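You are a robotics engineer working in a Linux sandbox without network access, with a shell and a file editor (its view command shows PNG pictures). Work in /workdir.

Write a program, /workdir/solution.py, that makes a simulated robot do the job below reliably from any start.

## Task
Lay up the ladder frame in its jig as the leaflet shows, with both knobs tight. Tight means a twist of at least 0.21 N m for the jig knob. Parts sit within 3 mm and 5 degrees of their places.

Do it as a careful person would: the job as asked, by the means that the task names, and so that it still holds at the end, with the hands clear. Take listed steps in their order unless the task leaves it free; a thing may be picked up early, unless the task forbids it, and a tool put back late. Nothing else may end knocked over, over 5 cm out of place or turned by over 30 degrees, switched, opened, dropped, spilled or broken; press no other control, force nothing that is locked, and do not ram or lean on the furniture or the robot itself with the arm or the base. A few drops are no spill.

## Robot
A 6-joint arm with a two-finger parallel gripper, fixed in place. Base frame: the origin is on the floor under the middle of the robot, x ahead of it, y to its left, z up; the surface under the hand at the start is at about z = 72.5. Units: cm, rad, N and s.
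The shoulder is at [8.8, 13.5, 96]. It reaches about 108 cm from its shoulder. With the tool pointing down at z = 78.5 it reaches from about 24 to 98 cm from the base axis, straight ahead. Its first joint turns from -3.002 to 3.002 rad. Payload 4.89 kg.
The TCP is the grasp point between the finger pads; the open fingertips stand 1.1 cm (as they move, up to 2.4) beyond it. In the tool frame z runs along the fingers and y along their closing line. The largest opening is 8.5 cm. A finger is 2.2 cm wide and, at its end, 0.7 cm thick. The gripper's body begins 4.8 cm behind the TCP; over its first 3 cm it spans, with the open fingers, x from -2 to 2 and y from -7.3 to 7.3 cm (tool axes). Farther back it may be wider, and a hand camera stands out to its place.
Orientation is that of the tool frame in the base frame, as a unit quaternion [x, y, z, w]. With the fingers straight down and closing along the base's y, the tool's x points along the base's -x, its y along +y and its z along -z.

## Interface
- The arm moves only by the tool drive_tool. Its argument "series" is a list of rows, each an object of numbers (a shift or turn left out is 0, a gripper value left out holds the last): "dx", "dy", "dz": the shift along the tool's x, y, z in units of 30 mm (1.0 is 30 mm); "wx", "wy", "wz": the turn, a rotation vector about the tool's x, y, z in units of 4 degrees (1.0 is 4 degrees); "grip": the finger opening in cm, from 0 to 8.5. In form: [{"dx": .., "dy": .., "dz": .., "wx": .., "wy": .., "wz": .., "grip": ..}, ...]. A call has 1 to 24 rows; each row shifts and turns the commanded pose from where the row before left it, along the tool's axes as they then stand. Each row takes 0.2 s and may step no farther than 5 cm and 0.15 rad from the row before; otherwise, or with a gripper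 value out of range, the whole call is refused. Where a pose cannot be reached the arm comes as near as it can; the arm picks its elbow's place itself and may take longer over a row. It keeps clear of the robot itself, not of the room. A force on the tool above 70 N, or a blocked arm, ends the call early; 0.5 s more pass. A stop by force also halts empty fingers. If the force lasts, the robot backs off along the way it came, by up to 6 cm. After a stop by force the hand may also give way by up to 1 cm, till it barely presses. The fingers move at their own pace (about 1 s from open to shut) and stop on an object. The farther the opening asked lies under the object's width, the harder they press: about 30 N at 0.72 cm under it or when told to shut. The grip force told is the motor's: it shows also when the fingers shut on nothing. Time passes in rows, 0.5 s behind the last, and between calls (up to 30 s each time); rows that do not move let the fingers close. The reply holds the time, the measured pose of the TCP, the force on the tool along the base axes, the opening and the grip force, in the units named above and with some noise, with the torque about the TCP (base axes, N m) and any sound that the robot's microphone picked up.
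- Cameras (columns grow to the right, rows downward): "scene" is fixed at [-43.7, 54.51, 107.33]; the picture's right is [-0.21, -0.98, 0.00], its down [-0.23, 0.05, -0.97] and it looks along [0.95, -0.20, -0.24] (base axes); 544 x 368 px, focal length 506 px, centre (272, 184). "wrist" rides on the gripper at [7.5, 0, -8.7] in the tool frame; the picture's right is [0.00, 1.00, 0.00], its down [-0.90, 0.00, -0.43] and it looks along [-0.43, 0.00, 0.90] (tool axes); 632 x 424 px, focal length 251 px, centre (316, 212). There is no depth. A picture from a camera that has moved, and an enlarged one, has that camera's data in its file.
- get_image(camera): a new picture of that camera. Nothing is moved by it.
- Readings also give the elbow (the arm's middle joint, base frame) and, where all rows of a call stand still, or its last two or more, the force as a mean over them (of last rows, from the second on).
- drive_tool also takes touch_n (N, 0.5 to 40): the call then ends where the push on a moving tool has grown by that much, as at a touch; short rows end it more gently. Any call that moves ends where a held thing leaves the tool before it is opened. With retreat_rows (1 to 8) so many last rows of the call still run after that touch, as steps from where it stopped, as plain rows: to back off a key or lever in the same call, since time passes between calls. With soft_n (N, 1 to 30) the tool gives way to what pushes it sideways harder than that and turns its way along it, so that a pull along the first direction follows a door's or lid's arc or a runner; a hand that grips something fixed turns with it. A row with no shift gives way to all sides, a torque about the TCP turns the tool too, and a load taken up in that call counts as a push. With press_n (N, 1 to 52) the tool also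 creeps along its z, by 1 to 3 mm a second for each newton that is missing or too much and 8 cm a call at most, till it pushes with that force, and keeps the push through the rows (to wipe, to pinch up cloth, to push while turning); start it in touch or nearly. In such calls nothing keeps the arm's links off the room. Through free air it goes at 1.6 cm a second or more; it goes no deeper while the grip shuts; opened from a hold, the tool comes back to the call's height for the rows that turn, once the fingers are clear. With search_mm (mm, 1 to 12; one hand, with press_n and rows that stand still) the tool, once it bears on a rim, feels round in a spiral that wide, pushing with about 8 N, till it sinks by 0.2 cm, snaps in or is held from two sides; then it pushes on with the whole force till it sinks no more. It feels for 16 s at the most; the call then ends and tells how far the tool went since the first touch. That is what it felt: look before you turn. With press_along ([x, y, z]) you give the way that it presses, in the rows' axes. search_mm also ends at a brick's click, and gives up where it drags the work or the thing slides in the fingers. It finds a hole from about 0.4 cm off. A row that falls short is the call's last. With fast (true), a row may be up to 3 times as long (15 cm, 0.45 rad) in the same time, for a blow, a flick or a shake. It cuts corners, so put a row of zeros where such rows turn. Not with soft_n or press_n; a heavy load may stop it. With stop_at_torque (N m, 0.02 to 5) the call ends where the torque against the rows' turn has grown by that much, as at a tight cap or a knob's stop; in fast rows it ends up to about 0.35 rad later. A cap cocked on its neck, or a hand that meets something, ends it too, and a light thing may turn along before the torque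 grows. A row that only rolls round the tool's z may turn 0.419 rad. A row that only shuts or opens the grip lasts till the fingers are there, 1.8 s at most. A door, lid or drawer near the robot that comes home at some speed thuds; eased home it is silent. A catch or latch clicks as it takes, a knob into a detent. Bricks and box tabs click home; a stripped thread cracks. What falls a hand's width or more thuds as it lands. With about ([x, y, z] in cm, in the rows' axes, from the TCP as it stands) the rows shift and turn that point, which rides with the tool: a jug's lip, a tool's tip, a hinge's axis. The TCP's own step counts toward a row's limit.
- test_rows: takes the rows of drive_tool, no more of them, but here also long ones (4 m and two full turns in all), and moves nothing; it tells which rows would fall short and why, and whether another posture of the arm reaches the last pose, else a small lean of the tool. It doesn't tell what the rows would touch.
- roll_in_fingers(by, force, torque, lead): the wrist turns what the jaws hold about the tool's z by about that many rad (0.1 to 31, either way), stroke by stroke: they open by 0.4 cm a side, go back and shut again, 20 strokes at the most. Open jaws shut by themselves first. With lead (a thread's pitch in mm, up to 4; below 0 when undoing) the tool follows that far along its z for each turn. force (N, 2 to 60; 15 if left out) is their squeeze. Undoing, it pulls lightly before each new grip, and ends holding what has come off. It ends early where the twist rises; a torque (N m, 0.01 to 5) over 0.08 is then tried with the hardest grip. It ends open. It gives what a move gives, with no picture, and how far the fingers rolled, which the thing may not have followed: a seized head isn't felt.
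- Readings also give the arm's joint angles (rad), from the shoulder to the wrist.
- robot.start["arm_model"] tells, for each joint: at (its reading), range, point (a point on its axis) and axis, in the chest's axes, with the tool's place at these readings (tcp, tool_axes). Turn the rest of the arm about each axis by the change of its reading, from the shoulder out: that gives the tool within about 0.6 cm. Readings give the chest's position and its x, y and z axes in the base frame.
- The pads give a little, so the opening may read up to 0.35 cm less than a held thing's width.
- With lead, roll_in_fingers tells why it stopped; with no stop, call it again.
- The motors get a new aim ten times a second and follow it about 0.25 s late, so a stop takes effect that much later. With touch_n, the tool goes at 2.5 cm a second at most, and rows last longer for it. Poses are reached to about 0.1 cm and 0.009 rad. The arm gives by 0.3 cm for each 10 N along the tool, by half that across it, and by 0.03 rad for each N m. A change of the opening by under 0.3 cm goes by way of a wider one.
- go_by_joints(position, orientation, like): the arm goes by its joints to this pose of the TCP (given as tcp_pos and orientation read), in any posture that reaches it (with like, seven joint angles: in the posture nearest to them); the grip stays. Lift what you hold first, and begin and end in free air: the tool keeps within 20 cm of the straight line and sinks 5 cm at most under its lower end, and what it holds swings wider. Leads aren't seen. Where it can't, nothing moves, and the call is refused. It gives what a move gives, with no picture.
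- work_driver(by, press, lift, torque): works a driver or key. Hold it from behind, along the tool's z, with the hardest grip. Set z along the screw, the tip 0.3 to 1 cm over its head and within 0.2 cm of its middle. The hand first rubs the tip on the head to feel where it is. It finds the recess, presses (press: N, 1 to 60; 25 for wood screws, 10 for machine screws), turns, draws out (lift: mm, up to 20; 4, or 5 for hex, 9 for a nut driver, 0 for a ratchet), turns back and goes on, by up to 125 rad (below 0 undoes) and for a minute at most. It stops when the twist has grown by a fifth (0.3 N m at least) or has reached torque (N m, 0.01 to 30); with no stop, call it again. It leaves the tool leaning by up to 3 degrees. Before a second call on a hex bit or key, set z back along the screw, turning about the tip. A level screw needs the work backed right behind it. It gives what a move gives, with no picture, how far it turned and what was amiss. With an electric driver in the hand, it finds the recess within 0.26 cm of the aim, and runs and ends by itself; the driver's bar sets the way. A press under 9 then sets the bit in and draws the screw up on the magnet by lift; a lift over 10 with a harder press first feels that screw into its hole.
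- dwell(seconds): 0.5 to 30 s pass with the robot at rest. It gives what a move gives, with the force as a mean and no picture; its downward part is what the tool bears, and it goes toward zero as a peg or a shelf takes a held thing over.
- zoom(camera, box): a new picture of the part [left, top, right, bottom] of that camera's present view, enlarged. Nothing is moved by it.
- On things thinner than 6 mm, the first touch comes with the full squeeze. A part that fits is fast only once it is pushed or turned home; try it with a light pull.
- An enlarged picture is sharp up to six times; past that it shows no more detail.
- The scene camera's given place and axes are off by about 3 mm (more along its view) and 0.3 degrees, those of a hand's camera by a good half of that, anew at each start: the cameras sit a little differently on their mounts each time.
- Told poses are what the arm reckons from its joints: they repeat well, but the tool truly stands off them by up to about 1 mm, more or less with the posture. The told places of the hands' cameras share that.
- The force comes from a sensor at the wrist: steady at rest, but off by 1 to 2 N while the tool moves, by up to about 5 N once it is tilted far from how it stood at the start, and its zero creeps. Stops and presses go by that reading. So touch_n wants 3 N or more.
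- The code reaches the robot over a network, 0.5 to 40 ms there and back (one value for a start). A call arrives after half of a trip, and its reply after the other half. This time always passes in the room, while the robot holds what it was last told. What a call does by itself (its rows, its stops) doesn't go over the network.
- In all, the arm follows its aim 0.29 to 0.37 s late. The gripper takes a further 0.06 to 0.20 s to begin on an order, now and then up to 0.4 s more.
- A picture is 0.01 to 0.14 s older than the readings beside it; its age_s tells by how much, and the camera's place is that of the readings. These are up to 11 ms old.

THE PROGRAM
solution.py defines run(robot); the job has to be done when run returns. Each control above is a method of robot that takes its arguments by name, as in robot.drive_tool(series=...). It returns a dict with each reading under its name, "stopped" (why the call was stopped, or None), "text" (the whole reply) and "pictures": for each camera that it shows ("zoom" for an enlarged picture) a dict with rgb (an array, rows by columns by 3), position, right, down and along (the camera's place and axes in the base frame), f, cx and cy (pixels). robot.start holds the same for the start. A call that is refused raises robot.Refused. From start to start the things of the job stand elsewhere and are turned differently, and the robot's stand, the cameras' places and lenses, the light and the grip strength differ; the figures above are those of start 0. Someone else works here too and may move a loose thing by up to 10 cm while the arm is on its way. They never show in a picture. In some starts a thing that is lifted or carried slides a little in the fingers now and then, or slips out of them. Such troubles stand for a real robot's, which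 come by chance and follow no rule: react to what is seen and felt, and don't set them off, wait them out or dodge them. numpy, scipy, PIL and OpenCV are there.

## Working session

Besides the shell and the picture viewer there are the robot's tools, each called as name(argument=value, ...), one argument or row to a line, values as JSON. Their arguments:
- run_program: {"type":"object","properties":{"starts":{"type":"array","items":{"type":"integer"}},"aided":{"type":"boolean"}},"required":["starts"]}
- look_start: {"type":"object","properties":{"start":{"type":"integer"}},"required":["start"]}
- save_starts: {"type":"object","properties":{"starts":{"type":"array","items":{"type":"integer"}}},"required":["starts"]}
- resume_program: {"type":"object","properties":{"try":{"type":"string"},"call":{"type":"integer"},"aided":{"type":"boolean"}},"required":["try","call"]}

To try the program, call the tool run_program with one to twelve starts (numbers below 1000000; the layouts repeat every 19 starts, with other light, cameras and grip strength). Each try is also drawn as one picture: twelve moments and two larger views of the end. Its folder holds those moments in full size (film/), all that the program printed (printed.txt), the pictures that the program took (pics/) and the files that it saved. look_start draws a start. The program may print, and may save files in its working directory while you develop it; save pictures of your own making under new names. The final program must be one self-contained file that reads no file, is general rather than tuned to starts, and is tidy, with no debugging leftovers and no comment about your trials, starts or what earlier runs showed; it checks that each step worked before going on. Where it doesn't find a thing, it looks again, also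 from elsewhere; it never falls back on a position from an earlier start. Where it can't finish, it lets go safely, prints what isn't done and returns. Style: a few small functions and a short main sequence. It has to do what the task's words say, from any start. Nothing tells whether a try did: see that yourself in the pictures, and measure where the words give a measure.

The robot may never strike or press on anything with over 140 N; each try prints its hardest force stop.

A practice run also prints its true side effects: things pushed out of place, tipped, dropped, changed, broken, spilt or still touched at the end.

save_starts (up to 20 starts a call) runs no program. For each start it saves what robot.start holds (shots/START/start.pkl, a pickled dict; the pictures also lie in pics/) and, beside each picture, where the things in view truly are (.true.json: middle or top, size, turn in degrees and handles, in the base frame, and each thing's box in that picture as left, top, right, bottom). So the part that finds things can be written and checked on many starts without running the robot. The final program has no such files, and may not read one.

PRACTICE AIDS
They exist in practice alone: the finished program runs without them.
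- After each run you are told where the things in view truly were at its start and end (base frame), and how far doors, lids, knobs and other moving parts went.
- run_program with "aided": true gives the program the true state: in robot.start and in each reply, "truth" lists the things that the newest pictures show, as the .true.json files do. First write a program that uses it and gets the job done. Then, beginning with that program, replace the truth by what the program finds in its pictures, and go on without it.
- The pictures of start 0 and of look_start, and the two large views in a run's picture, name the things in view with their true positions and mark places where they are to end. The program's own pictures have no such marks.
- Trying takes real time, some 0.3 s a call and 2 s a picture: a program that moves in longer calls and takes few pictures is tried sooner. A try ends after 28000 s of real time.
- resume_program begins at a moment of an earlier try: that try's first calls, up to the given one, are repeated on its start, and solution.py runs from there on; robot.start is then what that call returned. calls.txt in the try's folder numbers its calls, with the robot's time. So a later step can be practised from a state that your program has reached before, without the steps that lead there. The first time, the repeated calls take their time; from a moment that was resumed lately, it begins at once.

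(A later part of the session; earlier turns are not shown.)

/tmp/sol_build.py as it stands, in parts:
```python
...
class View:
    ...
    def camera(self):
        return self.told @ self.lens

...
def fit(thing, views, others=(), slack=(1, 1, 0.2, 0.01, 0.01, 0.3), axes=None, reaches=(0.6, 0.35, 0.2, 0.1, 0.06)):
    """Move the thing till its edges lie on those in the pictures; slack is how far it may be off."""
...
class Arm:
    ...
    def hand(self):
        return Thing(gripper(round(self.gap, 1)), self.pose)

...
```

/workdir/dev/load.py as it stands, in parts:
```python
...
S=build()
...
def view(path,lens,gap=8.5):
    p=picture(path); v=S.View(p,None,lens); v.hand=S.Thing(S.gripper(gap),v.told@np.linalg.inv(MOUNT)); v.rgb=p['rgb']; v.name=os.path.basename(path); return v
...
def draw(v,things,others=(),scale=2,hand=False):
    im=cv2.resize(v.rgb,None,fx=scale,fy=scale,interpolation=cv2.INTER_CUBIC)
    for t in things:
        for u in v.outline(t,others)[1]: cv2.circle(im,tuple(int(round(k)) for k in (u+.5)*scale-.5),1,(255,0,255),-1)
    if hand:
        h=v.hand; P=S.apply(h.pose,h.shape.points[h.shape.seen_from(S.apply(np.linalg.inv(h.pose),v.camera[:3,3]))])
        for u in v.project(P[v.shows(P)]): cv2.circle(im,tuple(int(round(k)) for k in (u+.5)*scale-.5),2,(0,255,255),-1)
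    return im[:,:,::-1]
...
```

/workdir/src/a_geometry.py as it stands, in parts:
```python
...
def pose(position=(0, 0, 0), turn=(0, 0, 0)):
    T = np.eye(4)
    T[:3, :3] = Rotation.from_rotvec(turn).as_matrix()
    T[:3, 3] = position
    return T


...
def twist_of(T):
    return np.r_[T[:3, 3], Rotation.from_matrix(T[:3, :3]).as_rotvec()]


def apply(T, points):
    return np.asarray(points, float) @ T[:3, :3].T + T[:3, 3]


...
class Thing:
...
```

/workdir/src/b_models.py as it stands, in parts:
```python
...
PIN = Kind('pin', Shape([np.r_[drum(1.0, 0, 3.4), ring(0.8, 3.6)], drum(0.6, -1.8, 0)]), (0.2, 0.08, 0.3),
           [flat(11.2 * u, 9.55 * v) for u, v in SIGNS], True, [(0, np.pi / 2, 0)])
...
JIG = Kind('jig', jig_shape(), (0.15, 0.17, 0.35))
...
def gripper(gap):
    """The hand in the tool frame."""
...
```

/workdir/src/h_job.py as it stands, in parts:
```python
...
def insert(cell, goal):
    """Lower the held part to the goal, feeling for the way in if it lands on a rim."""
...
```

```bash
cd /workdir; head -20 runs/015_start6/printed.txt | cut -c1-250; echo; grep -n -A12 -B2 'grasp [1-9]' runs/015_start8/printed.txt | head -50 | cut -c1-200; for s in 0 4 9 10; do echo == $s; grep -E -A1 'TROUBLE|parked|forget|wanted|grasp [1-9]' runs/015_start$s/printed.txt | grep -v '^--' | cut -c1-220; done
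```

```text
  43 missing [] [47.82 40.76 76.03  0.   -0.   -0.79] [ 0.03  0.24 -0.44  0.   -0.   -0.01]
  61 seen pin 0.67 [-0.    0.05  0.   -0.   -0.   -0.01] grasp 0.01 [23.62 13.97  2.05 -1.59  2.7   0.  ]
  68 grip 1.96 38.4 [-0.04  0.06 -0.05  0.   -0.   -0.  ] [0.3, -0.3, 0.9] [-0.02, 0.02, 0.0]
  74 TROUBLE 0.0 [34.65 41.84 89.59]  0.0005, 1.0]] | stopped in row 18: the held thing left the tool; the commanded pose is now the measured one
Trying again: the arm stopped: stopped in row 18: the held thing left the tool; the commanded pose is now the measured one.
  wanted ['pin'] found [('pin', 0.52, array([-6.76, -5.69, -1.78, -0.  ,  0.  ,  0.01]))]
  89 seen pin 0.83 [ 0.04  0.02  0.01  0.01  0.   -0.01] grasp 0.02 [ 22.1  -17.26   2.06  -1.24   2.88  -0.03]
  96 grip 2.0 38.8 [-0.03 -0.04 -0.05 -0.    0.   -0.  ] [0.3, 0.2, 1.0] [-0.06, 0.01, 0.01]
 101 in hand [0.75] [ 0.02  0.03 -0.    0.01 -0.01  0.  ] 2.0 [0.5, -0.2, -0.5] [0.02, 0.03, 0.01]
 101 host 0.83 [0.04 0.03 0.05]
 102 in hand [0.71] [ 0.01  0.01 -0.02 -0.    0.    0.  ] 2.0 [0.4, 0.2, -0.7] [-0.02, 0.05, 0.01]
 102 host 0.81 [0.01 0.03 0.02]
 106 down [0.01 0.   0.05] [0.0, -0.3, 0.4] [0.01, 0.02, 0.02]
 111 PLACED pin 0.88 0.24 [ 0.02  0.05  0.05  0.   -0.    0.78]
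 117 seen pin 0.74 [-0.01  0.01  0.01  0.    0.01  0.01] grasp 0.02 [43.19 -9.29  2.06 -0.86  3.01 -0.02]
 124 grip 2.0 38.9 [-0.02  0.   -0.06 -0.    0.   -0.  ] [0.0, -0.2, 0.5] [-0.03, -0.01, 0.02]
 131 in hand [0.66] [-0.04  0.04  0.02  0.01 -0.01  0.  ] 2.0 [0.2, -0.1, -0.3] [0.01, 0.0, 0.01]
 131 host 0.83 [ 0.    0.   -0.01]
 132 in hand [0.69] [-0.05  0.01 -0.    0.    0.    0.  ] 2.0 [0.6, -0.1, -0.2] [0.02, 0.07, 0.01]
 132 host 0.78 [0.02 0.04 0.03]

28-Trying again: no pin can be gripped.
29-  wanted ['pin'] found [('pin', 0.56, array([19.77,  1.53, -2.59, -1.  ,  1.33,  1.  ]))]
30: 160 seen pin 0.56 [ 0.    0.21 -0.03  0.06 -0.    0.  ] grasp 2.82 [20.62  2.32 -1.31 -0.21 -3.13 -0.  ]
31- 167 grip 5.49 29.9 [-0.   -0.05  0.01 -0.   -0.   -0.  ] [0.4, 0.1, -0.2] [-0.02, 0.06, 0.01]
32- 177 in hand [0.5  0.49 0.5  0.5  0.5  0.45] [ 0.04  0.02  0.14  0.01 -0.11 -0.03] 5.49 [0.1, 0.0, -1.4] [0.0, 0.01, 0.01]
33- 181 parked [-40.   -14.    -2.53   1.42   1.07  -1.41] [ 0.03  0.05 -0.18] [0.9, 0.2, 0.6]
34: 190 seen pin 0.57 [ 0.   -0.02 -0.03 -0.01 -0.   -0.  ] grasp 1.31 [-40.88 -17.06  -0.89  -2.    -1.51  -0.88]
35- 197 grip 1.95 29.7 [ 0.11  0.    0.04  0.   -0.    0.  ] [1.4, 0.3, 2.5] [-0.09, 0.42, 0.1]
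36- 207 in hand [0.7] [-0.7  -0.02  0.93 -0.    0.06  0.  ] 1.95 [0.9, 0.3, 1.5] [-0.12, 0.34, 0.03]
37- 207 host 0.78 [-0.01  0.02  0.01]
38- 208 in hand [0.73] [-0.07 -0.01  0.1  -0.    0.01  0.  ] 1.95 [0.9, 1.1, 1.3] [-0.19, 0.33, -0.04]
39- 208 host 0.75 [ 0.01  0.01 -0.01]
40- 211 down [ 0.04 -0.02  1.51] [1.0, 0.2, 3.1] [-0.11, 0.35, 0.06]
41- 228 searched [ 0.24 -0.16  1.48] [1.0, 2.3, 8.5] , 1.0]]
42- 230 in hand [0.59 0.74] [-0.11 -0.02  0.05 -0.    0.01  0.  ] 1.95 [2.4, 0.1, 0.9] [-0.06, 0.45, 0.12]
43- 230 host 0.76 [ 0.03 -0.    0.01]
44- 233 down [ 0.   -0.06  1.53] [1.1, 0.4, 3.0] [-0.08, 0.31, 0.04]
45- 250 searched [0.16 0.15 1.52] [-0.7, 1.6, 7.8] -0.0001, 1.0]]
46- 252 in hand [0.74] [ 0.11  0.01 -0.13 -0.   -0.    0.  ] 1.95 [1.6, 0.3, 0.4] [-0.06, 0.32, 0.06]
--
56- 305 in hand [0.64 0.4  0.32 0.55 0.35 0.19] [ 0.39  0.05 -0.61 -0.   -0.05  0.  ] 1.95 [1.0, 1.0, 1.7] [-0.19, 0.38, -0.02]
57- 309 parked [-40.   -14.    -2.54   1.41   1.07  -1.41] [ 0.04  0.04 -0.36] [1.5, 0.0, 1.4]
58: 330 seen pin 0.6 [ 0.    0.03  0.02 -0.01 -0.   -0.  ] grasp 1.31 [-40.86 -17.07  -0.89  -2.    -1.51  -0.87]
59- 337 grip 1.95 30.5 [ 0.03  0.02  0.   -0.    0.   -0.  ] [0.9, 0.9, 2.8] [-0.18, 0.37, -0.01]
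60- 347 in hand [0.66 0.7 ] [-0.72 -0.04  1.07  0.    0.07 -0.  ] 1.95 [1.3, 0.7, 0.9] [-0.14, 0.34, 0.01]
61- 347 host 0.78 [-0.01  0.   -0.  ]
62- 349 in hand [0.72] [-0.05 -0.01  0.01  0.    0.   -0.  ] 1.95 [1.6, -0.3, 1.6] [-0.07, 0.46, 0.13]
63- 349 host 0.77 [0.01 0.01 0.02]
64- 351 down [ 0.02 -0.03  1.52] [0.9, 1.0, 3.1] [-0.16, 0.29, -0.03]
65- 369 searched [0.11 0.23 1.52] [-2.2, 0.7, 10.7] -0.0001, 1.0]]
66- 371 in hand [0.71] [ 0.01  0.01 -0.02 -0.    0.    0.  ] 1.95 [1.3, 0.8, 0.4] [-0.12, 0.31, 0.0]
67- 371 host 0.76 [0.01 0.02 0.01]
68- 374 down [-0.03 -0.04  1.51] [1.6, 0.3, 3.6] [-0.13, 0.36, 0.06]
69- 391 searched [ 0.18 -0.18  1.52] [1.2, 2.9, 7.9] , 1.0]]
70- 393 in hand [0.56 0.69] [-0.09 -0.    0.11 -0.    0.    0.  ] 1.95 [1.6, 0.6, 0.8] [-0.12, 0.36, 0.03]
--
80- 445 in hand [0.61 0.46 0.33 0.42 0.29 0.21] [ 0.29  0.03 -0.61 -0.01 -0.02  0.01] 1.95 [1.7, 0.4, 1.1] [-0.13, 0.4, 0.07]
81- 449 parked [-40.   -14.    -2.54   1.4    1.07  -1.4 ] [ 0.    0.02 -0.32] [1.1, 0.2, 1.6]
82: 471 seen pin 0.58 [ 0.    0.02  0.22 -0.01 -0.   -0.  ] grasp 1.31 [-40.84 -17.07  -0.89  -1.99  -1.52  -0.87]
83- 478 grip 1.95 30.0 [ 0.07  0.02  0.05  0.    0.   -0.01] [0.5, 0.7, 2.9] [-0.19, 0.32, -0.02]
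84- 488 in hand [0.68] [-0.58 -0.01  0.91  0.    0.03 -0.  ] 1.95 [1.1, 0.6, 0.9] [-0.12, 0.31, 0.03]
85- 488 host 0.78 [-0.01  0.02 -0.01]
86- 489 in hand [0.73] [-0.21  0.01  0.09  0.    0.03 -0.  ] 1.95 [1.0, 0.7, 1.4] [-0.16, 0.35, 0.01]
87- 489 host 0.77 [0.02 0.01 0.02]
88- 492 down [-0.06  0.03  1.51] [1.7, 0.3, 3.4] [-0.1, 0.39, 0.09]
89- 510 searched [ 0.2  -0.12  1.5 ] [1.2, 2.0, 8.0] -0.0001, 1.0]]
90- 512 in hand [0.72] [ 0.   -0.02  0.02 -0.    0.01  0.  ] 1.95 [1.2, -0.1, 0.5] [-0.02, 0.29, 0.09]
91- 512 host 0.76 [ 0.01  0.01 -0.01]
92- 514 down [-0.   -0.03  1.5 ] [2.0, 0.5, 3.6] [-0.14, 0.45, 0.08]
93- 532 searched [0.1  0.23 1.51] [-2.4, 0.3, 9.0] -0.0001, 1.0]]
== 0
 305 TROUBLE 3.95 [ 71.21 -10.88  77.12]  | stopped in row 12: the force on the tool changed by as much as was asked; the commanded pose now lies on the row's line, as far along as the tool got
Trying again: the fingers met something by the cross tube.
  forget cross tube 0.21471356618155066
  wanted ['cross tube'] found [('cross tube', 0.87, array([ 41.84, -10.33,  -3.64,  -0.01,  -0.  ,   1.29]))]
 319 seen cross tube 0.88 [-0.02  0.   -0.03 -0.    0.   -0.  ] grasp 0.63 [ 41.82 -10.31   0.57  -1.89   2.51  -0.01]
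 466 parked [ 40.   -18.    -2.64  -1.03   1.13   1.21] [-0.03  0.01 -0.19] [-0.2, -0.4, 0.7]
 473 seen bush 0.82 [ 0.05 -0.01  0.12  0.   -0.01 -0.  ] grasp 1.38 [ 40.21 -15.64  -0.8    2.03   1.85  -0.54]
 480 grip 1.98 29.7 [-0.    0.03 -0.01  0.   -0.   -0.  ] [-0.3, 0.4, 4.6] [0.15, -0.32, 0.02]
 595 seen clamp 0.94 [-0.03 -0.06 -0.   -0.    0.    0.  ] grasp 1.42 [ -9.16 -15.89  -0.65  -0.06  -2.83   0.05]
 602 grip 2.51 29.4 [-0.    0.08 -0.08 -0.    0.    0.  ] [-0.9, 0.0, 1.1] [-0.01, -0.14, -0.01]
 626 seen clamp 0.93 [ 0.02 -0.04  0.01 -0.    0.    0.  ] grasp 2.01 [ 12.19 -15.48  -0.8   -0.47  -2.95  -0.01]
 634 grip 2.47 29.8 [-0.06  0.05 -0.03  0.    0.   -0.01] [-1.3, -0.3, 1.0] [0.1, -0.12, 0.01]
 874 parked [ 40.   -13.99  -3.27   0.     0.    -0.01] [-0.03 -0.01 -0.12] [-0.2, -0.1, 0.4]
 881 seen knob 0.9 [-0.1  -0.1   0.01 -0.    0.    0.02] grasp 0.06 [ 40.   -14.    -0.66  -0.8    3.04   0.  ]
== 4
  70 TROUBLE 0.0 [84.08 36.36 81.41]  0.0001, 1.0]] | stopped in row 1: the held thing left the tool; the commanded pose is now the measured one
Trying again: the arm stopped: stopped in row 1: the held thing left the tool; the commanded pose is now the measured one.
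  wanted ['pin'] found [('pin', 0.8, array([23.66, 17.55, -1.82,  0.01,  0.  , -0.02]))]
  85 seen pin 0.74 [ 0.04  0.1   0.   -0.   -0.   -0.02] grasp 0.02 [23.66 17.51  2.02 -1.54  2.73  0.02]
 186 parked [-48.   -18.    -2.52  -1.73   0.75   1.74] [ 0.    0.01 -0.08] [-0.4, -0.6, 1.2]
 194 seen pin 0.57 [ 0.   -0.17 -0.12  0.    0.   -0.  ] grasp 1.19 [-50.17 -15.69  -0.84   2.41  -1.04   1.04]
 201 grip 1.98 24.0 [ 0.02  0.    0.02  0.   -0.   -0.  ] [1.9, -0.6, 3.4] [0.28, 0.19, -0.37]
 297 TROUBLE 1.98 [67.29 38.69 81.42] 
Trying again: the pin does not go in.
 308 parked [-48.   -18.    -2.52  -1.73   0.75   1.74] [-0.05 -0.04 -0.33] [0.7, -0.3, 1.1]
 322 seen pin 0.48 [ 0.   -0.29 -0.14 -0.05  0.   -0.  ] grasp 1.19 [-50.16 -15.68  -0.85   2.41  -1.05   1.04]
 329 grip 1.98 24.4 [ 0.02  0.01 -0.03  0.   -0.    0.  ] [1.2, 0.6, 2.2] [0.12, 0.12, -0.25]
 478 TROUBLE 3.88 [35.77 80.81 75.89] 
Trying again: the fingers did not get the end tube.
  forget end tube 0.06509884177429079
  wanted ['end tube'] found [('end tube', 0.86, array([-49.15,  14.67,  -3.49,   0.  ,   0.02,   1.81]))]
 490 seen end tube 0.87 [ 0.02 -0.02 -0.03  0.    0.   -0.  ] grasp 0.02 [-49.11  14.7    0.02   2.46  -1.94  -0.01]
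== 9
 449 parked [ 48.   -18.    -3.57  -0.03   0.    -0.  ] [ 0.07  0.   -0.02] [-0.3, -0.7, 0.1]
 459 seen bush 0.82 [ 0.01  0.04 -0.01 -0.02 -0.    0.  ] grasp 1.4 [ 14.3  -16.28  -0.71  -2.49   1.34   0.65]
 466 grip 1.93 20.6 [ 0.11 -0.02  0.02  0.    0.   -0.  ] [-0.4, 0.9, 1.6] [-0.24, -0.03, -0.03]
 559 TROUBLE 0.6 [44.41 50.93 85.04] 
Trying again: the lug does not go in.
  forget lug 0.5963630022884178
  forget lug 0.48243949219616955
  wanted ['lug', 'lug'] found [('lug', 0.7, array([28.08,  4.61, -0.6 ,  0.01, -0.02, -3.13])), ('lug', 0.7, array([27.99,  9.24, -0.7 ,  0.01, -0.  ,  0.  ]))]
 613 seen lug 0.78 [ 0.08 -0.02  0.01 -0.   -0.    0.  ] grasp 0.06 [27.99  9.21  3.45 -0.01  3.14  0.01]
 737 TROUBLE 0.6 [65.45 30.4  84.92] 
Trying again: the lug does not go in.
== 10
 155 TROUBLE 0.0 [79.31 -0.69 81.61]  | stopped in row 6: the held thing left the tool; the commanded pose is now the measured one
Trying again: the arm stopped: stopped in row 6: the held thing left the tool; the commanded pose is now the measured one.
  wanted ['pin'] found [('pin', 0.81, array([ 46.7 , -11.94,  -1.82,   0.  ,  -0.  ,   0.01]))]
 169 seen pin 0.75 [ 0.02  0.01 -0.    0.   -0.   -0.  ] grasp 0.02 [ 46.69 -11.94   2.02  -0.83   3.02  -0.  ]
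 238 TROUBLE 0.0 [36.72 55.29 79.42] -0.0001, 1.0]] | stopped in row 1: the held thing left the tool; the commanded pose is now the measured one
Trying again: the arm stopped: stopped in row 1: the held thing left the tool; the commanded pose is now the measured one.
  wanted ['rail'] found [('rail', 0.93, array([-23.02,  -2.47,  -3.53,   0.  ,  -0.  ,   1.6 ]))]
 251 seen rail 0.9 [-0.01 -0.03 -0.03 -0.    0.   -0.  ] grasp 0.29 [-23.02  -2.47  -0.03  -2.25   2.19   0.  ]
 264 TROUBLE 0.0 [39.45 51.16 87.54] .0001, -0.0002, 1.0]] | stopped in row 8: the held thing left the tool; the commanded pose is now the measured one
Trying again: the arm stopped: stopped in row 8: the held thing left the tool; the commanded pose is now the measured one.
  wanted ['rail'] found [('rail', 0.92, array([-21.68,  -2.26,  -3.51,   0.02,   0.02,   1.59]))]
 279 seen rail 0.93 [-0.03 -0.03 -0.03  0.    0.   -0.  ] grasp 2.55 [-21.7    2.24   0.01   2.24  -2.18  -0.03]
 287 grip 2.52 42.1 [ 0.01 -0.03 -0.    0.    0.    0.  ] [0.5, 0.3, 0.9] [0.08, -0.03, 0.08]
 294 parked [-28.    -2.    -3.5    0.02   0.02   1.59] [-0.06  0.02 -0.17] [0.8, -0.2, -2.0]
 300 seen rail 0.92 [ 0.05  0.08 -0.04 -0.    0.   -0.  ] grasp 0.31 [-27.92  -2.     0.01   2.24  -2.18  -0.03]
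 537 TROUBLE 0.0 [75.17 35.24 85.99] , 1.0]] | stopped in row 8: the held thing left the tool; the commanded pose is now the measured one
Trying again: the arm stopped: stopped in row 8: the held thing left the tool; the commanded pose is now the measured one.
  wanted ['bush'] found [('bush', 0.69, array([21.92,  3.49, -2.56, -1.35,  0.9 ,  1.58]))]
 554 seen bush 0.67 [ 0.01  0.01 -0.02  0.02  0.   -0.  ] grasp 2.94 [21.55  2.84 -1.04  0.38 -3.12 -0.  ]
 561 grip 3.93 41.7 [-0.   -0.04 -0.03  0.   -0.    0.  ] [0.1, -0.5, 0.3] [0.05, 0.05, -0.01]
 562 TROUBLE 5.15 [71.9  27.55 75.03] 
Trying again: the fingers did not get the bush.
 578 seen bush 0.67 [-0.01  0.06 -0.12  0.03  0.   -0.  ] grasp 2.8 [21.54  2.82 -1.05  0.36 -3.12 -0.  ]
 585 grip 3.87 41.7 [-0.01 -0.02 -0.06 -0.    0.    0.  ] [0.3, -0.2, 0.9] [0.08, 0.02, 0.01]
 593 parked [ 40.   -14.    -2.58  -1.35   0.91   1.57] [-0.01  0.06 -0.24] [0.3, -0.2, -0.6]
 603 seen bush 0.74 [ 0.02  0.25  0.07 -0.   -0.   -0.  ] grasp 1.43 [ 39.12 -11.8   -0.74   2.31  -1.56   0.61]
 610 grip 1.95 42.0 [ 0.06  0.08  0.   -0.   -0.   -0.  ] [0.1, 0.5, 0.4] [-0.01, 0.01, 0.02]
 735 seen clamp 0.93 [-0.03  0.    0.01 -0.    0.    0.  ] grasp 3.64 [ 20.32 -14.78  -0.72  -3.1    0.05   0.47]
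 742 grip 2.47 41.4 [-0.06 -0.01  0.05  0.   -0.    0.  ] [-0.6, 0.1, 0.6] [-0.02, -0.08, 0.01]
 752 parked [-28.   -18.    -3.55   0.     0.     3.11] [ 0.05 -0.04  0.07] [0.0, -0.3, 1.3]
 758 seen clamp 0.94 [-0.04 -0.03 -0.01 -0.    0.   -0.  ] grasp 0.16 [-28.   -17.99  -0.89   3.14  -0.05  -0.  ]
1004 parked [ 40.   -10.    -3.21   0.     0.    -0.01] [-0.02  0.01 -0.16] [-0.4, -0.8, 3.0]
1011 seen knob 0.87 [-0.1 -0.2  0.  -0.   0.   0. ] grasp 0.06 [ 40.01 -10.01  -0.6    1.19  -2.91  -0.01]
```

```bash
cd /workdir; awk '$1>=194 && $1<=380' runs/015_start4/printed.txt | grep -v host | cut -c1-150; echo; awk '$1>=480 && $1<=660' runs/015_start9/printed.txt | cut -c1-150; grep -E '^(13[0-9]|14[0-9]|15[0-9]) ' runs/015_start8/calls.txt | tr '\n' ';'; ls runs/015_start8/pics | sed -n '75,130p' | tr '\n' ' '
```

```text
 194 seen pin 0.57 [ 0.   -0.17 -0.12  0.    0.   -0.  ] grasp 1.19 [-50.17 -15.69  -0.84   2.41  -1.04   1.04]
 201 grip 1.98 24.0 [ 0.02  0.    0.02  0.   -0.   -0.  ] [1.9, -0.6, 3.4] [0.28, 0.19, -0.37]
 209 in hand [0.65 0.71] [-0.63 -0.03  1.02 -0.01  0.07  0.01] 1.98 [1.0, 0.3, -0.4] [-0.04, 0.1, 0.01]
 211 in hand [0.73] [-0.02 -0.02  0.02 -0.    0.    0.  ] 1.98 [0.2, 0.7, -0.8] [-0.05, -0.02, -0.08]
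 213 down [-0.02 -0.    1.53] [0.7, 0.9, 0.6] [-0.07, 0.08, -0.05]
 230 searched [ 0.21 -0.19  1.47] [1.4, 3.8, 7.1] , 1.0]]
 233 in hand [0.72] [ 0.13  0.02 -0.34  0.    0.01 -0.  ] 1.98 [0.5, 1.0, -1.0] [-0.08, 0.0, -0.1]
 235 down [ 0.04 -0.    1.61] [1.1, 0.3, 1.2] [-0.02, 0.12, 0.02]
 252 searched [ 0.24 -0.16  1.58] [2.0, 2.7, 8.5] -0.0001, 1.0]]
 255 in hand [0.72] [ 0.03 -0.   -0.01  0.   -0.   -0.  ] 1.98 [0.7, 0.1, -0.9] [0.0, 0.02, 0.0]
 257 down [0.03 0.05 1.59] [1.1, 0.9, 1.3] [-0.07, 0.07, -0.05]
 274 searched [ 0.21 -0.09  1.56] [1.6, 3.0, 8.8] , 1.0]]
 276 in hand [0.72] [ 0.02 -0.01 -0.09  0.    0.01 -0.  ] 1.98 [0.9, -0.3, -1.3] [0.03, 0.02, 0.03]
 279 down [0.02 0.01 1.58] [0.9, 1.2, 0.9] [-0.09, 0.02, -0.11]
 296 searched [ 0.23 -0.1   1.56] [2.3, 3.0, 7.4] , 1.0]]
 297 TROUBLE 1.98 [67.29 38.69 81.42] 
 304 in hand [0.67] [-0.03  0.03 -0.39 -0.    0.01 -0.  ] 1.98 [1.2, 0.4, 1.3] [0.13, 0.12, -0.23]
 308 parked [-48.   -18.    -2.52  -1.73   0.75   1.74] [-0.05 -0.04 -0.33] [0.7, -0.3, 1.1]
 322 seen pin 0.48 [ 0.   -0.29 -0.14 -0.05  0.   -0.  ] grasp 1.19 [-50.16 -15.68  -0.85   2.41  -1.05   1.04]
 329 grip 1.98 24.4 [ 0.02  0.01 -0.03  0.   -0.    0.  ] [1.2, 0.6, 2.2] [0.12, 0.12, -0.25]
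 337 in hand [0.71] [-0.63 -0.02  0.84 -0.    0.07  0.  ] 1.98 [1.5, 0.4, -0.9] [-0.03, 0.13, 0.0]
 339 in hand [0.73] [-0.05 -0.01  0.05  0.   -0.    0.  ] 1.98 [1.6, 0.7, -0.4] [-0.07, 0.17, -0.03]
 341 down [-0.   -0.04  1.55] [0.4, 0.5, 0.7] [-0.04, 0.01, -0.05]
 359 searched [0.21 0.15 1.5 ] [-1.4, 1.9, 6.6] , 1.0]]
 360 in hand [0.75] [ 0.13  0.01 -0.24 -0.    0.    0.  ] 1.98 [1.1, 0.2, -1.1] [-0.02, 0.05, 0.0]
 363 down [ 0.02 -0.03  1.58] [1.7, 0.8, 1.1] [-0.05, 0.14, -0.02]
 380 searched [ 0.25 -0.24  1.57] [2.6, 2.4, 7.7] -0.0001, 1.0]]

 484 searched [-0.03  0.28 -0.14] [0.1, -2.9, 0.1]  | stopped in row 3: it sank and bears again, or is held from two sides; the commanded pose is now 
 490 PLACED bush 0.0 0.0 [ 0.    0.   -0.    0.    0.   -0.78]
 492 PLACED bush 0.89 0.67 [ 0.01  0.01 -0.2  -0.    0.   -0.78]
 499 seen lug 0.78 [-0.05  0.    0.    0.    0.   -0.  ] grasp 0.05 [28.    5.01  3.5   0.   -3.14  0.  ]
 506 grip 0.6 20.4 [-0.02 -0.01 -0.   -0.   -0.   -0.  ] [0.3, -0.4, 1.1] [0.05, 0.03, 0.02]
 512 in hand [0.85] [ 0.15 -0.04 -0.23  0.   -0.01  0.01] 0.6 [-0.3, -0.5, -0.3] [0.06, -0.03, 0.04]
 512 host 0.8 [ 0.06  0.02 -0.01]
 513 in hand [0.86] [ 0.16 -0.03 -0.18 -0.   -0.01  0.01] 0.6 [-0.3, -1.1, -0.2] [0.13, -0.03, 0.04]
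 513 host 0.82 [ 0.05  0.01 -0.01]
 516 down [-0.03  0.01  2.78] [0.0, -0.3, 1.3] [0.14, -0.05, 0.0]
 520 searched [-0.16 -0.15  0.38] [-0.4, -1.1, 2.6]  | stopped in row 3: it sank and bears again, or is held from two sides; the commanded pose is now
 523 in hand [0.88] [ 0.03  0.01 -0.07  0.   -0.01  0.  ] 0.6 [-0.2, -0.6, -0.6] [0.07, -0.01, 0.01]
 523 host 0.82 [ 0.03 -0.01 -0.01]
 525 down [0.04 0.02 2.85] [0.4, -0.2, 1.7] [0.12, -0.04, 0.01]
 531 searched [-0.21 -0.19  0.43] [-0.2, -1.0, 1.4]  | stopped in row 3: it sank and bears again, or is held from two sides; the commanded pose is now
 533 in hand [0.88] [-0.    0.02 -0.    0.   -0.01  0.  ] 0.6 [-0.2, -0.5, -0.4] [0.05, -0.01, -0.01]
 533 host 0.84 [ 0.   -0.   -0.01]
 536 down [0.03 0.06 2.83] [0.3, 0.0, 0.8] [0.04, -0.02, 0.02]
 544 searched [-0.23 -0.12  0.36] [-0.1, -1.1, 1.0]  | stopped in row 3: it sank and bears again, or is held from two sides; the commanded pose is now
 547 in hand [0.87] [ 0.05 -0.02 -0.08 -0.   -0.03  0.  ] 0.6 [-0.2, -0.6, -0.8] [0.07, -0.02, 0.01]
 547 host 0.83 [-0.01 -0.01 -0.01]
 550 down [ 0.05 -0.01  0.47] [0.0, -0.4, 0.8] [0.04, 0.0, 0.03]
 557 searched [-0.14 -0.45  0.45] [0.3, 1.2, 1.0]  | stopped in row 3: it sank and bears again, or is held from two sides; the commanded pose is now t
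 559 TROUBLE 0.6 [44.41 50.93 85.04] 
 567 in hand [0.83] [-0.11  0.01  0.21  0.    0.11 -0.  ] 0.6 [0.2, -0.1, -0.2] [-0.02, 0.02, 0.01]
 567 host 0.96 [ 0.04 -0.01  0.04]
 568 in hand [0.86] [ 0.04  0.04  0.04  0.02  0.06 -0.01] 0.6 [0.0, -0.5, -0.7] [0.07, -0.01, 0.03]
 568 host 0.96 [0.05 0.01 0.02]
 571 down [-0.01 -0.04  2.53] [-0.1, -0.6, -0.4] [0.06, 0.02, 0.03]
 588 searched [-0.58 -0.21  2.34] [3.4, 4.6, 6.9]  0.0001, 1.0]]
 590 in hand [0.85] [-0.1   0.   -0.12 -0.01 -0.11  0.01] 0.6 [-0.4, -0.9, -0.5] [0.12, -0.06, 0.04]
 590 host 0.96 [-0.21 -0.24  0.02]
 593 down [-0.   -0.04  2.47] [-0.2, -0.5, 0.7] [0.03, 0.04, 0.01]
 596 searched [-0.02 -0.    0.12] [0.2, 0.1, 1.2]  | stopped in row 3: it sank and bears again, or is held from two sides; the commanded pose is now t
 613 seen lug 0.78 [ 0.08 -0.02  0.01 -0.   -0.    0.  ] grasp 0.06 [27.99  9.21  3.45 -0.01  3.14  0.01]
 620 grip 0.6 20.4 [ 0.04  0.01 -0.01  0.   -0.    0.01] [0.1, -0.7, 0.5] [0.08, 0.01, 0.03]
 626 in hand [0.86] [ 0.1   0.01 -0.25  0.01 -0.    0.  ] 0.6 [0.0, -0.3, -0.7] [0.02, -0.01, 0.05]
 626 host 0.87 [-0.03 -0.17 -0.02]
 628 in hand [0.87] [ 0.03 -0.02 -0.12 -0.    0.    0.  ] 0.6 [-0.5, 0.0, -0.4] [-0.03, -0.07, 0.03]
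 628 host 0.85 [-0.01 -0.16 -0.02]
 632 down [-0.06 -0.04  0.28] [0.3, -0.3, 0.4] [0.05, 0.01, 0.04]
 649 searched [0.03 0.14 0.26] [1.3, 2.0, 7.0] -0.0001, 1.0]]
 654 PLACED lug 0.87 0.58 [ 0.06  0.01  0.16  0.    0.   -0.03]
 659 seen lug 0.78 [-0.04 -0.03  0.   -0.   -0.    0.  ] grasp 0.11 [28.07  4.66  3.55 -0.01  3.14 -0.02]
130 182.1 s drive_tool;131 183.8 s drive_tool;132 185.4 s drive_tool;133 189.7 s drive_tool;134 189.8 s get_image;135 189.8 s zoom;136 190.9 s drive_tool;137 192.3 s drive_tool;138 195.4 s drive_tool;139 196.9 s drive_tool;140 198.8 s drive_tool;141 204.5 s drive_tool;142 206.6 s drive_tool;143 206.6 s get_image;144 206.6 s zoom;145 208.2 s drive_tool;146 208.2 s get_image;147 208.3 s zoom;148 209.3 s drive_tool;149 210.9 s drive_tool;150 228.2 s drive_tool;151 229.3 s drive_tool;152 230.3 s drive_tool;153 230.3 s get_image;154 230.3 s zoom;155 231.4 s drive_tool;156 232.9 s drive_tool;157 250.2 s drive_tool;158 251.4 s drive_tool;159 252.3 s drive_tool;111_wrist.json 111_wrist.png 112_zoom.json 112_zoom.png 115_wrist.json 115_wrist.png 116_zoom.json 116_zoom.png 124_wrist.json 124_wrist.png 125_zoom.json 125_zoom.png 129_wrist.json 129_wrist.png 132_wrist.json 132_wrist.png 134_wrist.json 134_wrist.png 138_wrist.json 138_wrist.png 139_zoom.json 139_zoom.png 148_wrist.json 148_wrist.png 149_zoom.json 149_zoom.png 158_wrist.json 158_wrist.png 159_zoom.json 159_zoom.png 168_wrist.json 168_wrist.png 169_zoom.json 169_zoom.png 171_wrist.json 171_wrist.png 172_zoom.json 172_zoom.png 179_wrist.json 179_wrist.png 180_zoom.json 180_zoom.png 187_wrist.json 187_wrist.png 188_zoom.json 188_zoom.png 195_wrist.json 195_wrist.png 196_zoom.json 196_zoom.png 205_wrist.json 205_wrist.png 206_zoom.json 206_zoom.png 214_wrist.json 214_wrist.png 
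```

```bash
cd /workdir; cat dev/mont.py; cat runs/015_start8/pics/149_zoom.json | tr -d ' \n'; echo; for n in 159 169 172 180 188; do python -c "
import json;d=json.load(open('runs/015_start8/pics/${n}_zoom.json'));print($n,d['position'],d.get('time_s'))"; done
```

```text
import sys,cv2,numpy as np
out,cols=sys.argv[1],int(sys.argv[2])
ims=[cv2.imread(f) for f in sys.argv[3:]]
h,w=ims[0].shape[:2]
ims=[cv2.resize(i,(w,h)) for i in ims]
for i,f in zip(ims,sys.argv[3:]): cv2.putText(i,f.split('/')[-1][:-4],(4,14),0,0.5,(0,255,255),1)
while len(ims)%cols: ims.append(np.zeros_like(ims[0]))
cv2.imwrite(out,np.vstack([np.hstack(ims[i:i+cols]) for i in range(0,len(ims),cols)]))
{"position":[23.62,56.7,86.41],"right":[-0.7981,-0.6024,-0.0046],"down":[-0.5455,0.7194,0.43],"along":[-0.2558,0.3457,-0.9028],"f":1005.0,"cx":316.0,"cy":32.0,"age_s":0.024}
159 [10.18, 57.0, 92.96] None
169 [61.73, 36.44, 84.38] None
172 [60.7, 35.84, 82.41] None
180 [60.59, 35.75, 82.13] None
188 [60.5, 35.73, 82.22] None
```

```bash
cd /workdir/runs/015_start8/pics; python /workdir/dev/mont.py /tmp/m.png 2 159_zoom.png 169_zoom.png 172_zoom.png 149_zoom.png
```

```text
(no output)
```

View /tmp/m.png

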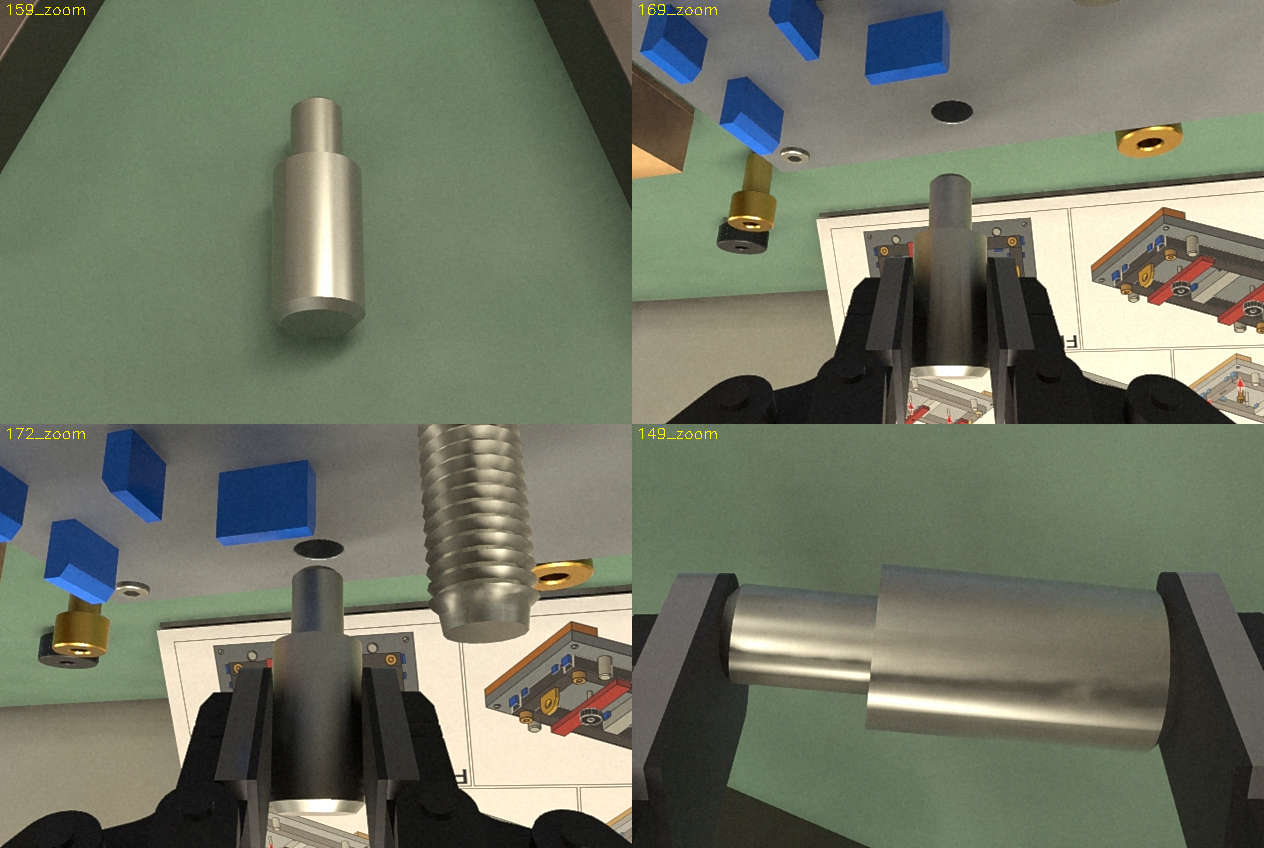

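```bash
cd /workdir; ls runs/015_start8/*.pkl; cat > /tmp/t13.py <<'EOF'
import sys,time,pickle; sys.path.insert(0,'/workdir/dev')
from load import *
inv=np.linalg.inv
d='/workdir/runs/015_start8/'
lens,rows=pickle.load(open(sorted(glob.glob(d+'state*'))[-1],'rb')); lens=np.array(lens); print(S.twist_of(lens))
J=np.array(rows[0][1]); jig=S.Thing(S.JIG.shape,J,S.JIG)
P=S.pose((-40,-14,-2.53),(1.42,1.07,-1.41))@S.pose((0,-.02,-.03),(-.01,0,0)); G=S.pose((-40.88,-17.06,-.89),(-2,-1.51,-.88))
grip=inv(G)@P; print(S.twist_of(grip),grip[:3,2])
ims=[]
for n in (169,172):
    v=view(d+'pics/%d_zoom.png'%n,lens,2.0); w=view(d+'pics/%d_wrist.png'%(n-1),lens,2.0)
    t=S.Thing(S.PIN.shape,v.hand.pose@grip,S.PIN)
    ims.append(draw(v,[t,jig],[jig,t],1,True))
    S.fit(t,[v,w],[jig],(0.4, 0.06, 0.3, 0.02, 0.15, 0.02),v.hand.pose); print(t.score,S.twist_of(inv(v.hand.pose)@t.pose@inv(grip)))
    ims.append(draw(v,[t],[jig],1))
    print('hand low',S.apply(inv(J)@v.hand.pose,S.gripper(2.0).corners)[:,2].min(), S.apply(inv(J),v.camera[:3,3]))
cv2.imwrite('/tmp/m.png',np.vstack([np.hstack(ims[:2]),np.hstack(ims[2:])]))
EOF
python /tmp/t13.py
```

```text
runs/015_start8/state_0044.8.pkl
runs/015_start8/state_0088.1.pkl
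runs/015_start8/state_0115.7.pkl
runs/015_start8/state_0142.8.pkl
[ 0.047 -0.113 -0.25   0.002 -0.001  0.002]
[ 0.972 -0.022  3.475  0.003 -2.388 -0.012] [-0.684  0.007 -0.73 ]
0.6905434545644216 [-0.759  0.007  0.874 -0.006  0.053  0.006]
hand low 4.5500781413714195 [ 7.749 -3.365  8.325]
0.7070081383887251 [-0.744  0.024  0.85  -0.004  0.057  0.003]
hand low 3.2353761907202565 [ 7.443 -4.516  6.341]
```

View /tmp/m.png

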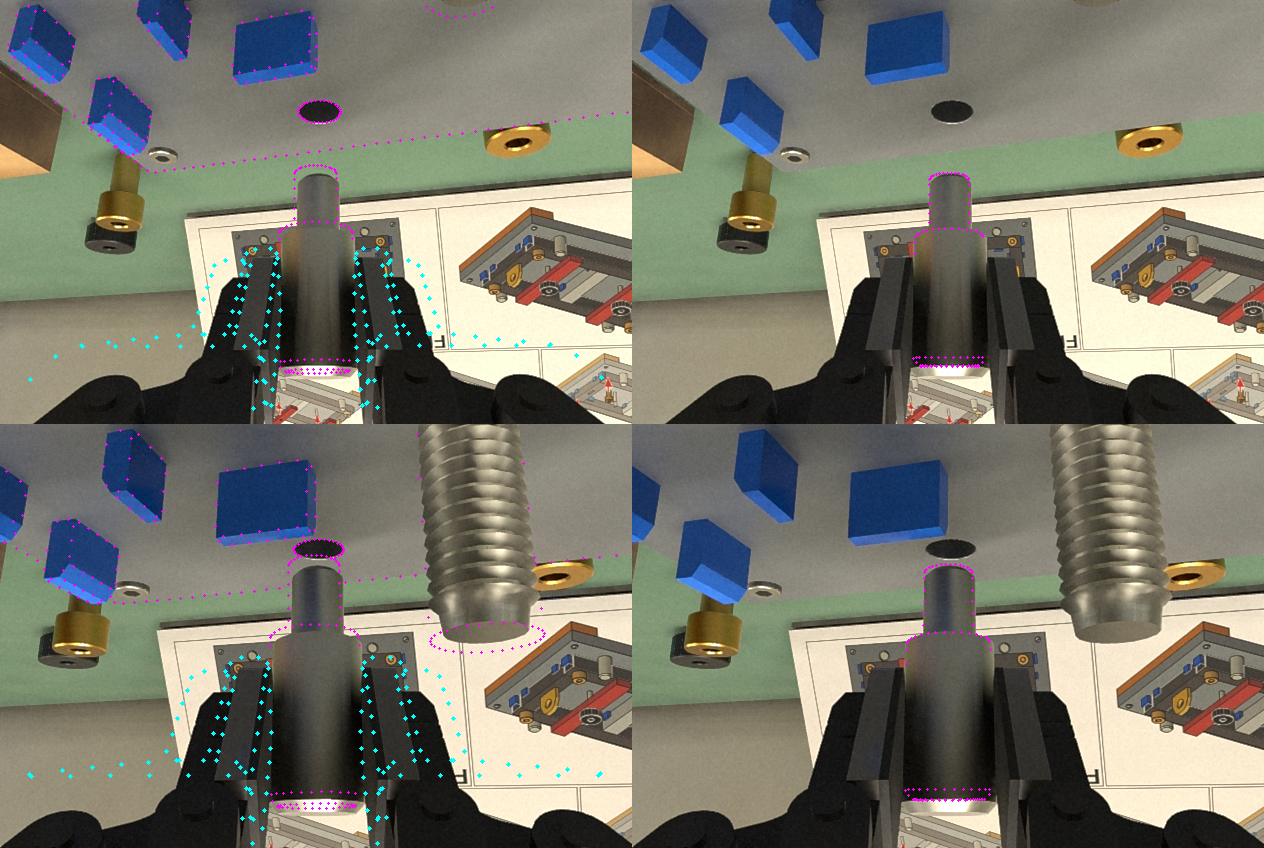

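```bash
cd /workdir; cat > /tmp/inhand.py <<'EOF'
import re,sys,numpy as np,collections
for d in sys.argv[1:]:
    kind=None; first=True; out=[]
    for l in open(d+'/printed.txt'):
        m=re.match(r'\s*(\d+) seen ([a-z ]+) ',l)
        if m: kind=m.group(2); first=True
        m=re.match(r'\s*(\d+) in hand \[(.*?)\] \[(.*?)\]',l)
        if m:
            v=np.array(m.group(3).split(),float)
            if first: out.append('%s%s(%.2f,%.2f,%.2f)'%(kind[:2],m.group(1),v[0],v[2],v[4]))
            first=False
    print(d[-8:],' '.join(out))
EOF
python /tmp/inhand.py runs/015_start*
```

```text
5_start0 pi73(0.05,-0.10,-0.01) pi103(0.01,0.09,-0.01) pi128(0.11,0.04,-0.02) pi156(0.06,0.00,0.00) ra185(-0.02,0.12,0.00) ra218(-0.05,0.16,0.02) en246(-0.06,0.05,-0.00) en285(-0.13,0.06,-0.00) cr333(-0.04,0.23,-0.03) bu373(-0.15,0.13,-0.00) bu404(-0.16,0.15,0.00) bu433(-0.19,0.28,-0.01) bu462(-0.15,0.21,0.03) bu490(-0.46,0.27,0.19) lu525(-0.03,-0.04,-0.00) lu554(-0.01,0.07,-0.00) cl609(0.02,0.19,0.00) cl643(0.08,0.13,0.00) kn674(-0.03,0.15,-0.01) kn871(-0.09,0.18,-0.02) kn894(0.04,0.11,-0.03)
_start10 pi74(-0.00,-0.03,-0.01) pi105(0.01,0.01,0.01) pi132(-0.01,-0.07,-0.00) pi182(0.04,0.06,-0.00) ra211(-0.04,0.11,0.01) ra291(0.08,0.27,-0.03) ra314(0.03,0.14,-0.01) en343(-0.00,0.18,-0.01) en371(-0.04,0.05,-0.00) cr401(-0.03,0.17,-0.01) bu444(-0.07,0.21,-0.01) bu486(0.06,0.06,-0.00) bu512(-0.06,0.21,-0.01) bu590(-0.13,0.37,-0.01) bu615(-0.45,0.76,0.05) lu652(-0.04,0.05,-0.01) lu687(-0.01,0.02,-0.01) cl716(-0.05,0.10,-0.00) cl749(0.04,-0.06,0.01) cl773(0.08,0.06,0.01) kn802(-0.08,-0.05,-0.02) kn1001(-0.20,0.21,0.01) kn1024(0.11,0.08,-0.04)
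5_start4 pi97(0.04,-0.04,-0.00) pi126(-0.08,-0.05,0.01) pi152(0.03,0.02,-0.01) pi183(-0.16,0.07,0.06) pi209(-0.63,1.02,0.07) pi337(-0.63,0.84,0.07) ra420(-0.02,0.06,0.01) ra452(-0.04,0.11,0.01) en502(0.00,-0.11,-0.02) en538(-0.00,0.33,-0.00) cr567(0.13,0.05,-0.05) bu611(0.04,0.12,-0.01) bu667(0.08,0.17,-0.02) bu719(-0.05,0.03,-0.01) bu745(0.07,0.07,-0.01) lu774(-0.10,-0.04,-0.01) lu801(0.01,-0.05,-0.01) cl831(0.12,0.05,-0.00) cl861(-0.01,-0.05,0.00) kn890(0.01,0.02,-0.01) kn1093(0.07,0.07,-0.03)
5_start6 pi101(0.02,-0.00,-0.01) pi131(-0.04,0.02,-0.01) pi156(-0.05,-0.03,-0.02)
5_start8 pi73(-0.01,-0.02,-0.02) pi105(-0.01,0.07,-0.01) pi132(-0.10,0.08,-0.01) pi177(0.04,0.14,-0.11) pi207(-0.70,0.93,0.06) pi347(-0.72,1.07,0.07) pi488(-0.58,0.91,0.03)
5_start9 pi74(-0.05,-0.05,-0.01) pi105(0.06,-0.05,-0.00) pi131(0.06,-0.04,-0.01) pi158(-0.01,-0.11,-0.02) ra187(-0.04,0.05,0.01) ra217(-0.00,0.15,0.00) en250(-0.01,0.11,-0.00) en286(0.05,0.11,-0.00) cr314(-0.12,0.12,-0.01) bu345(-0.15,0.12,0.00) bu390(-0.15,0.05,-0.01) bu417(0.02,0.12,-0.02) cl446(-0.04,0.02,-0.01) bu473(0.02,0.21,-0.10) lu512(0.15,-0.23,-0.01) lu626(0.10,-0.25,-0.00) lu672(0.16,-0.25,-0.00) lu782(0.14,-0.24,-0.00) cl844(0.02,0.17,-0.00) cl874(0.01,0.11,0.00) kn903(-0.03,-0.04,-0.03) kn1104(-0.06,0.07,0.00)
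```

```bash
cd /workdir; cat > dev/picat.py <<'EOF'
"""picat.py RUN T0 T1: the pictures taken between these times"""
import sys,glob,os
def pictures(run):
    d='/workdir/runs/'+run
    calls=[l.split() for l in open(d+'/calls.txt') if l[0].isdigit()]
    times=[float(c[1]) for c in calls if c[3] in('get_image','zoom')]
    files=sorted(glob.glob(d+'/pics/*_wrist.png')+glob.glob(d+'/pics/*_zoom.png'),key=lambda f:int(os.path.basename(f).split('_')[0]))
    return list(zip(times[::-1],files[::-1]))[::-1]
if __name__=='__main__':
    print(' '.join(f for t,f in pictures(sys.argv[1]) if float(sys.argv[2])<=t<=float(sys.argv[3]) and (len(sys.argv)<5 or sys.argv[4] in f)))
EOF
python dev/mont.py /tmp/m.png 2 $(python dev/picat.py 015_start10 588 617.5 zoom) $(python dev/picat.py 015_start9 511 512.9 zoom) $(python dev/picat.py 015_start10 330 343.9 zoom | cut -d' ' -f2-2); python dev/picat.py 015_start10 588 617.5 zoom
```

```text
/workdir/runs/015_start10/pics/481_zoom.png /workdir/runs/015_start10/pics/490_zoom.png /workdir/runs/015_start10/pics/498_zoom.png /workdir/runs/015_start10/pics/501_zoom.png
```

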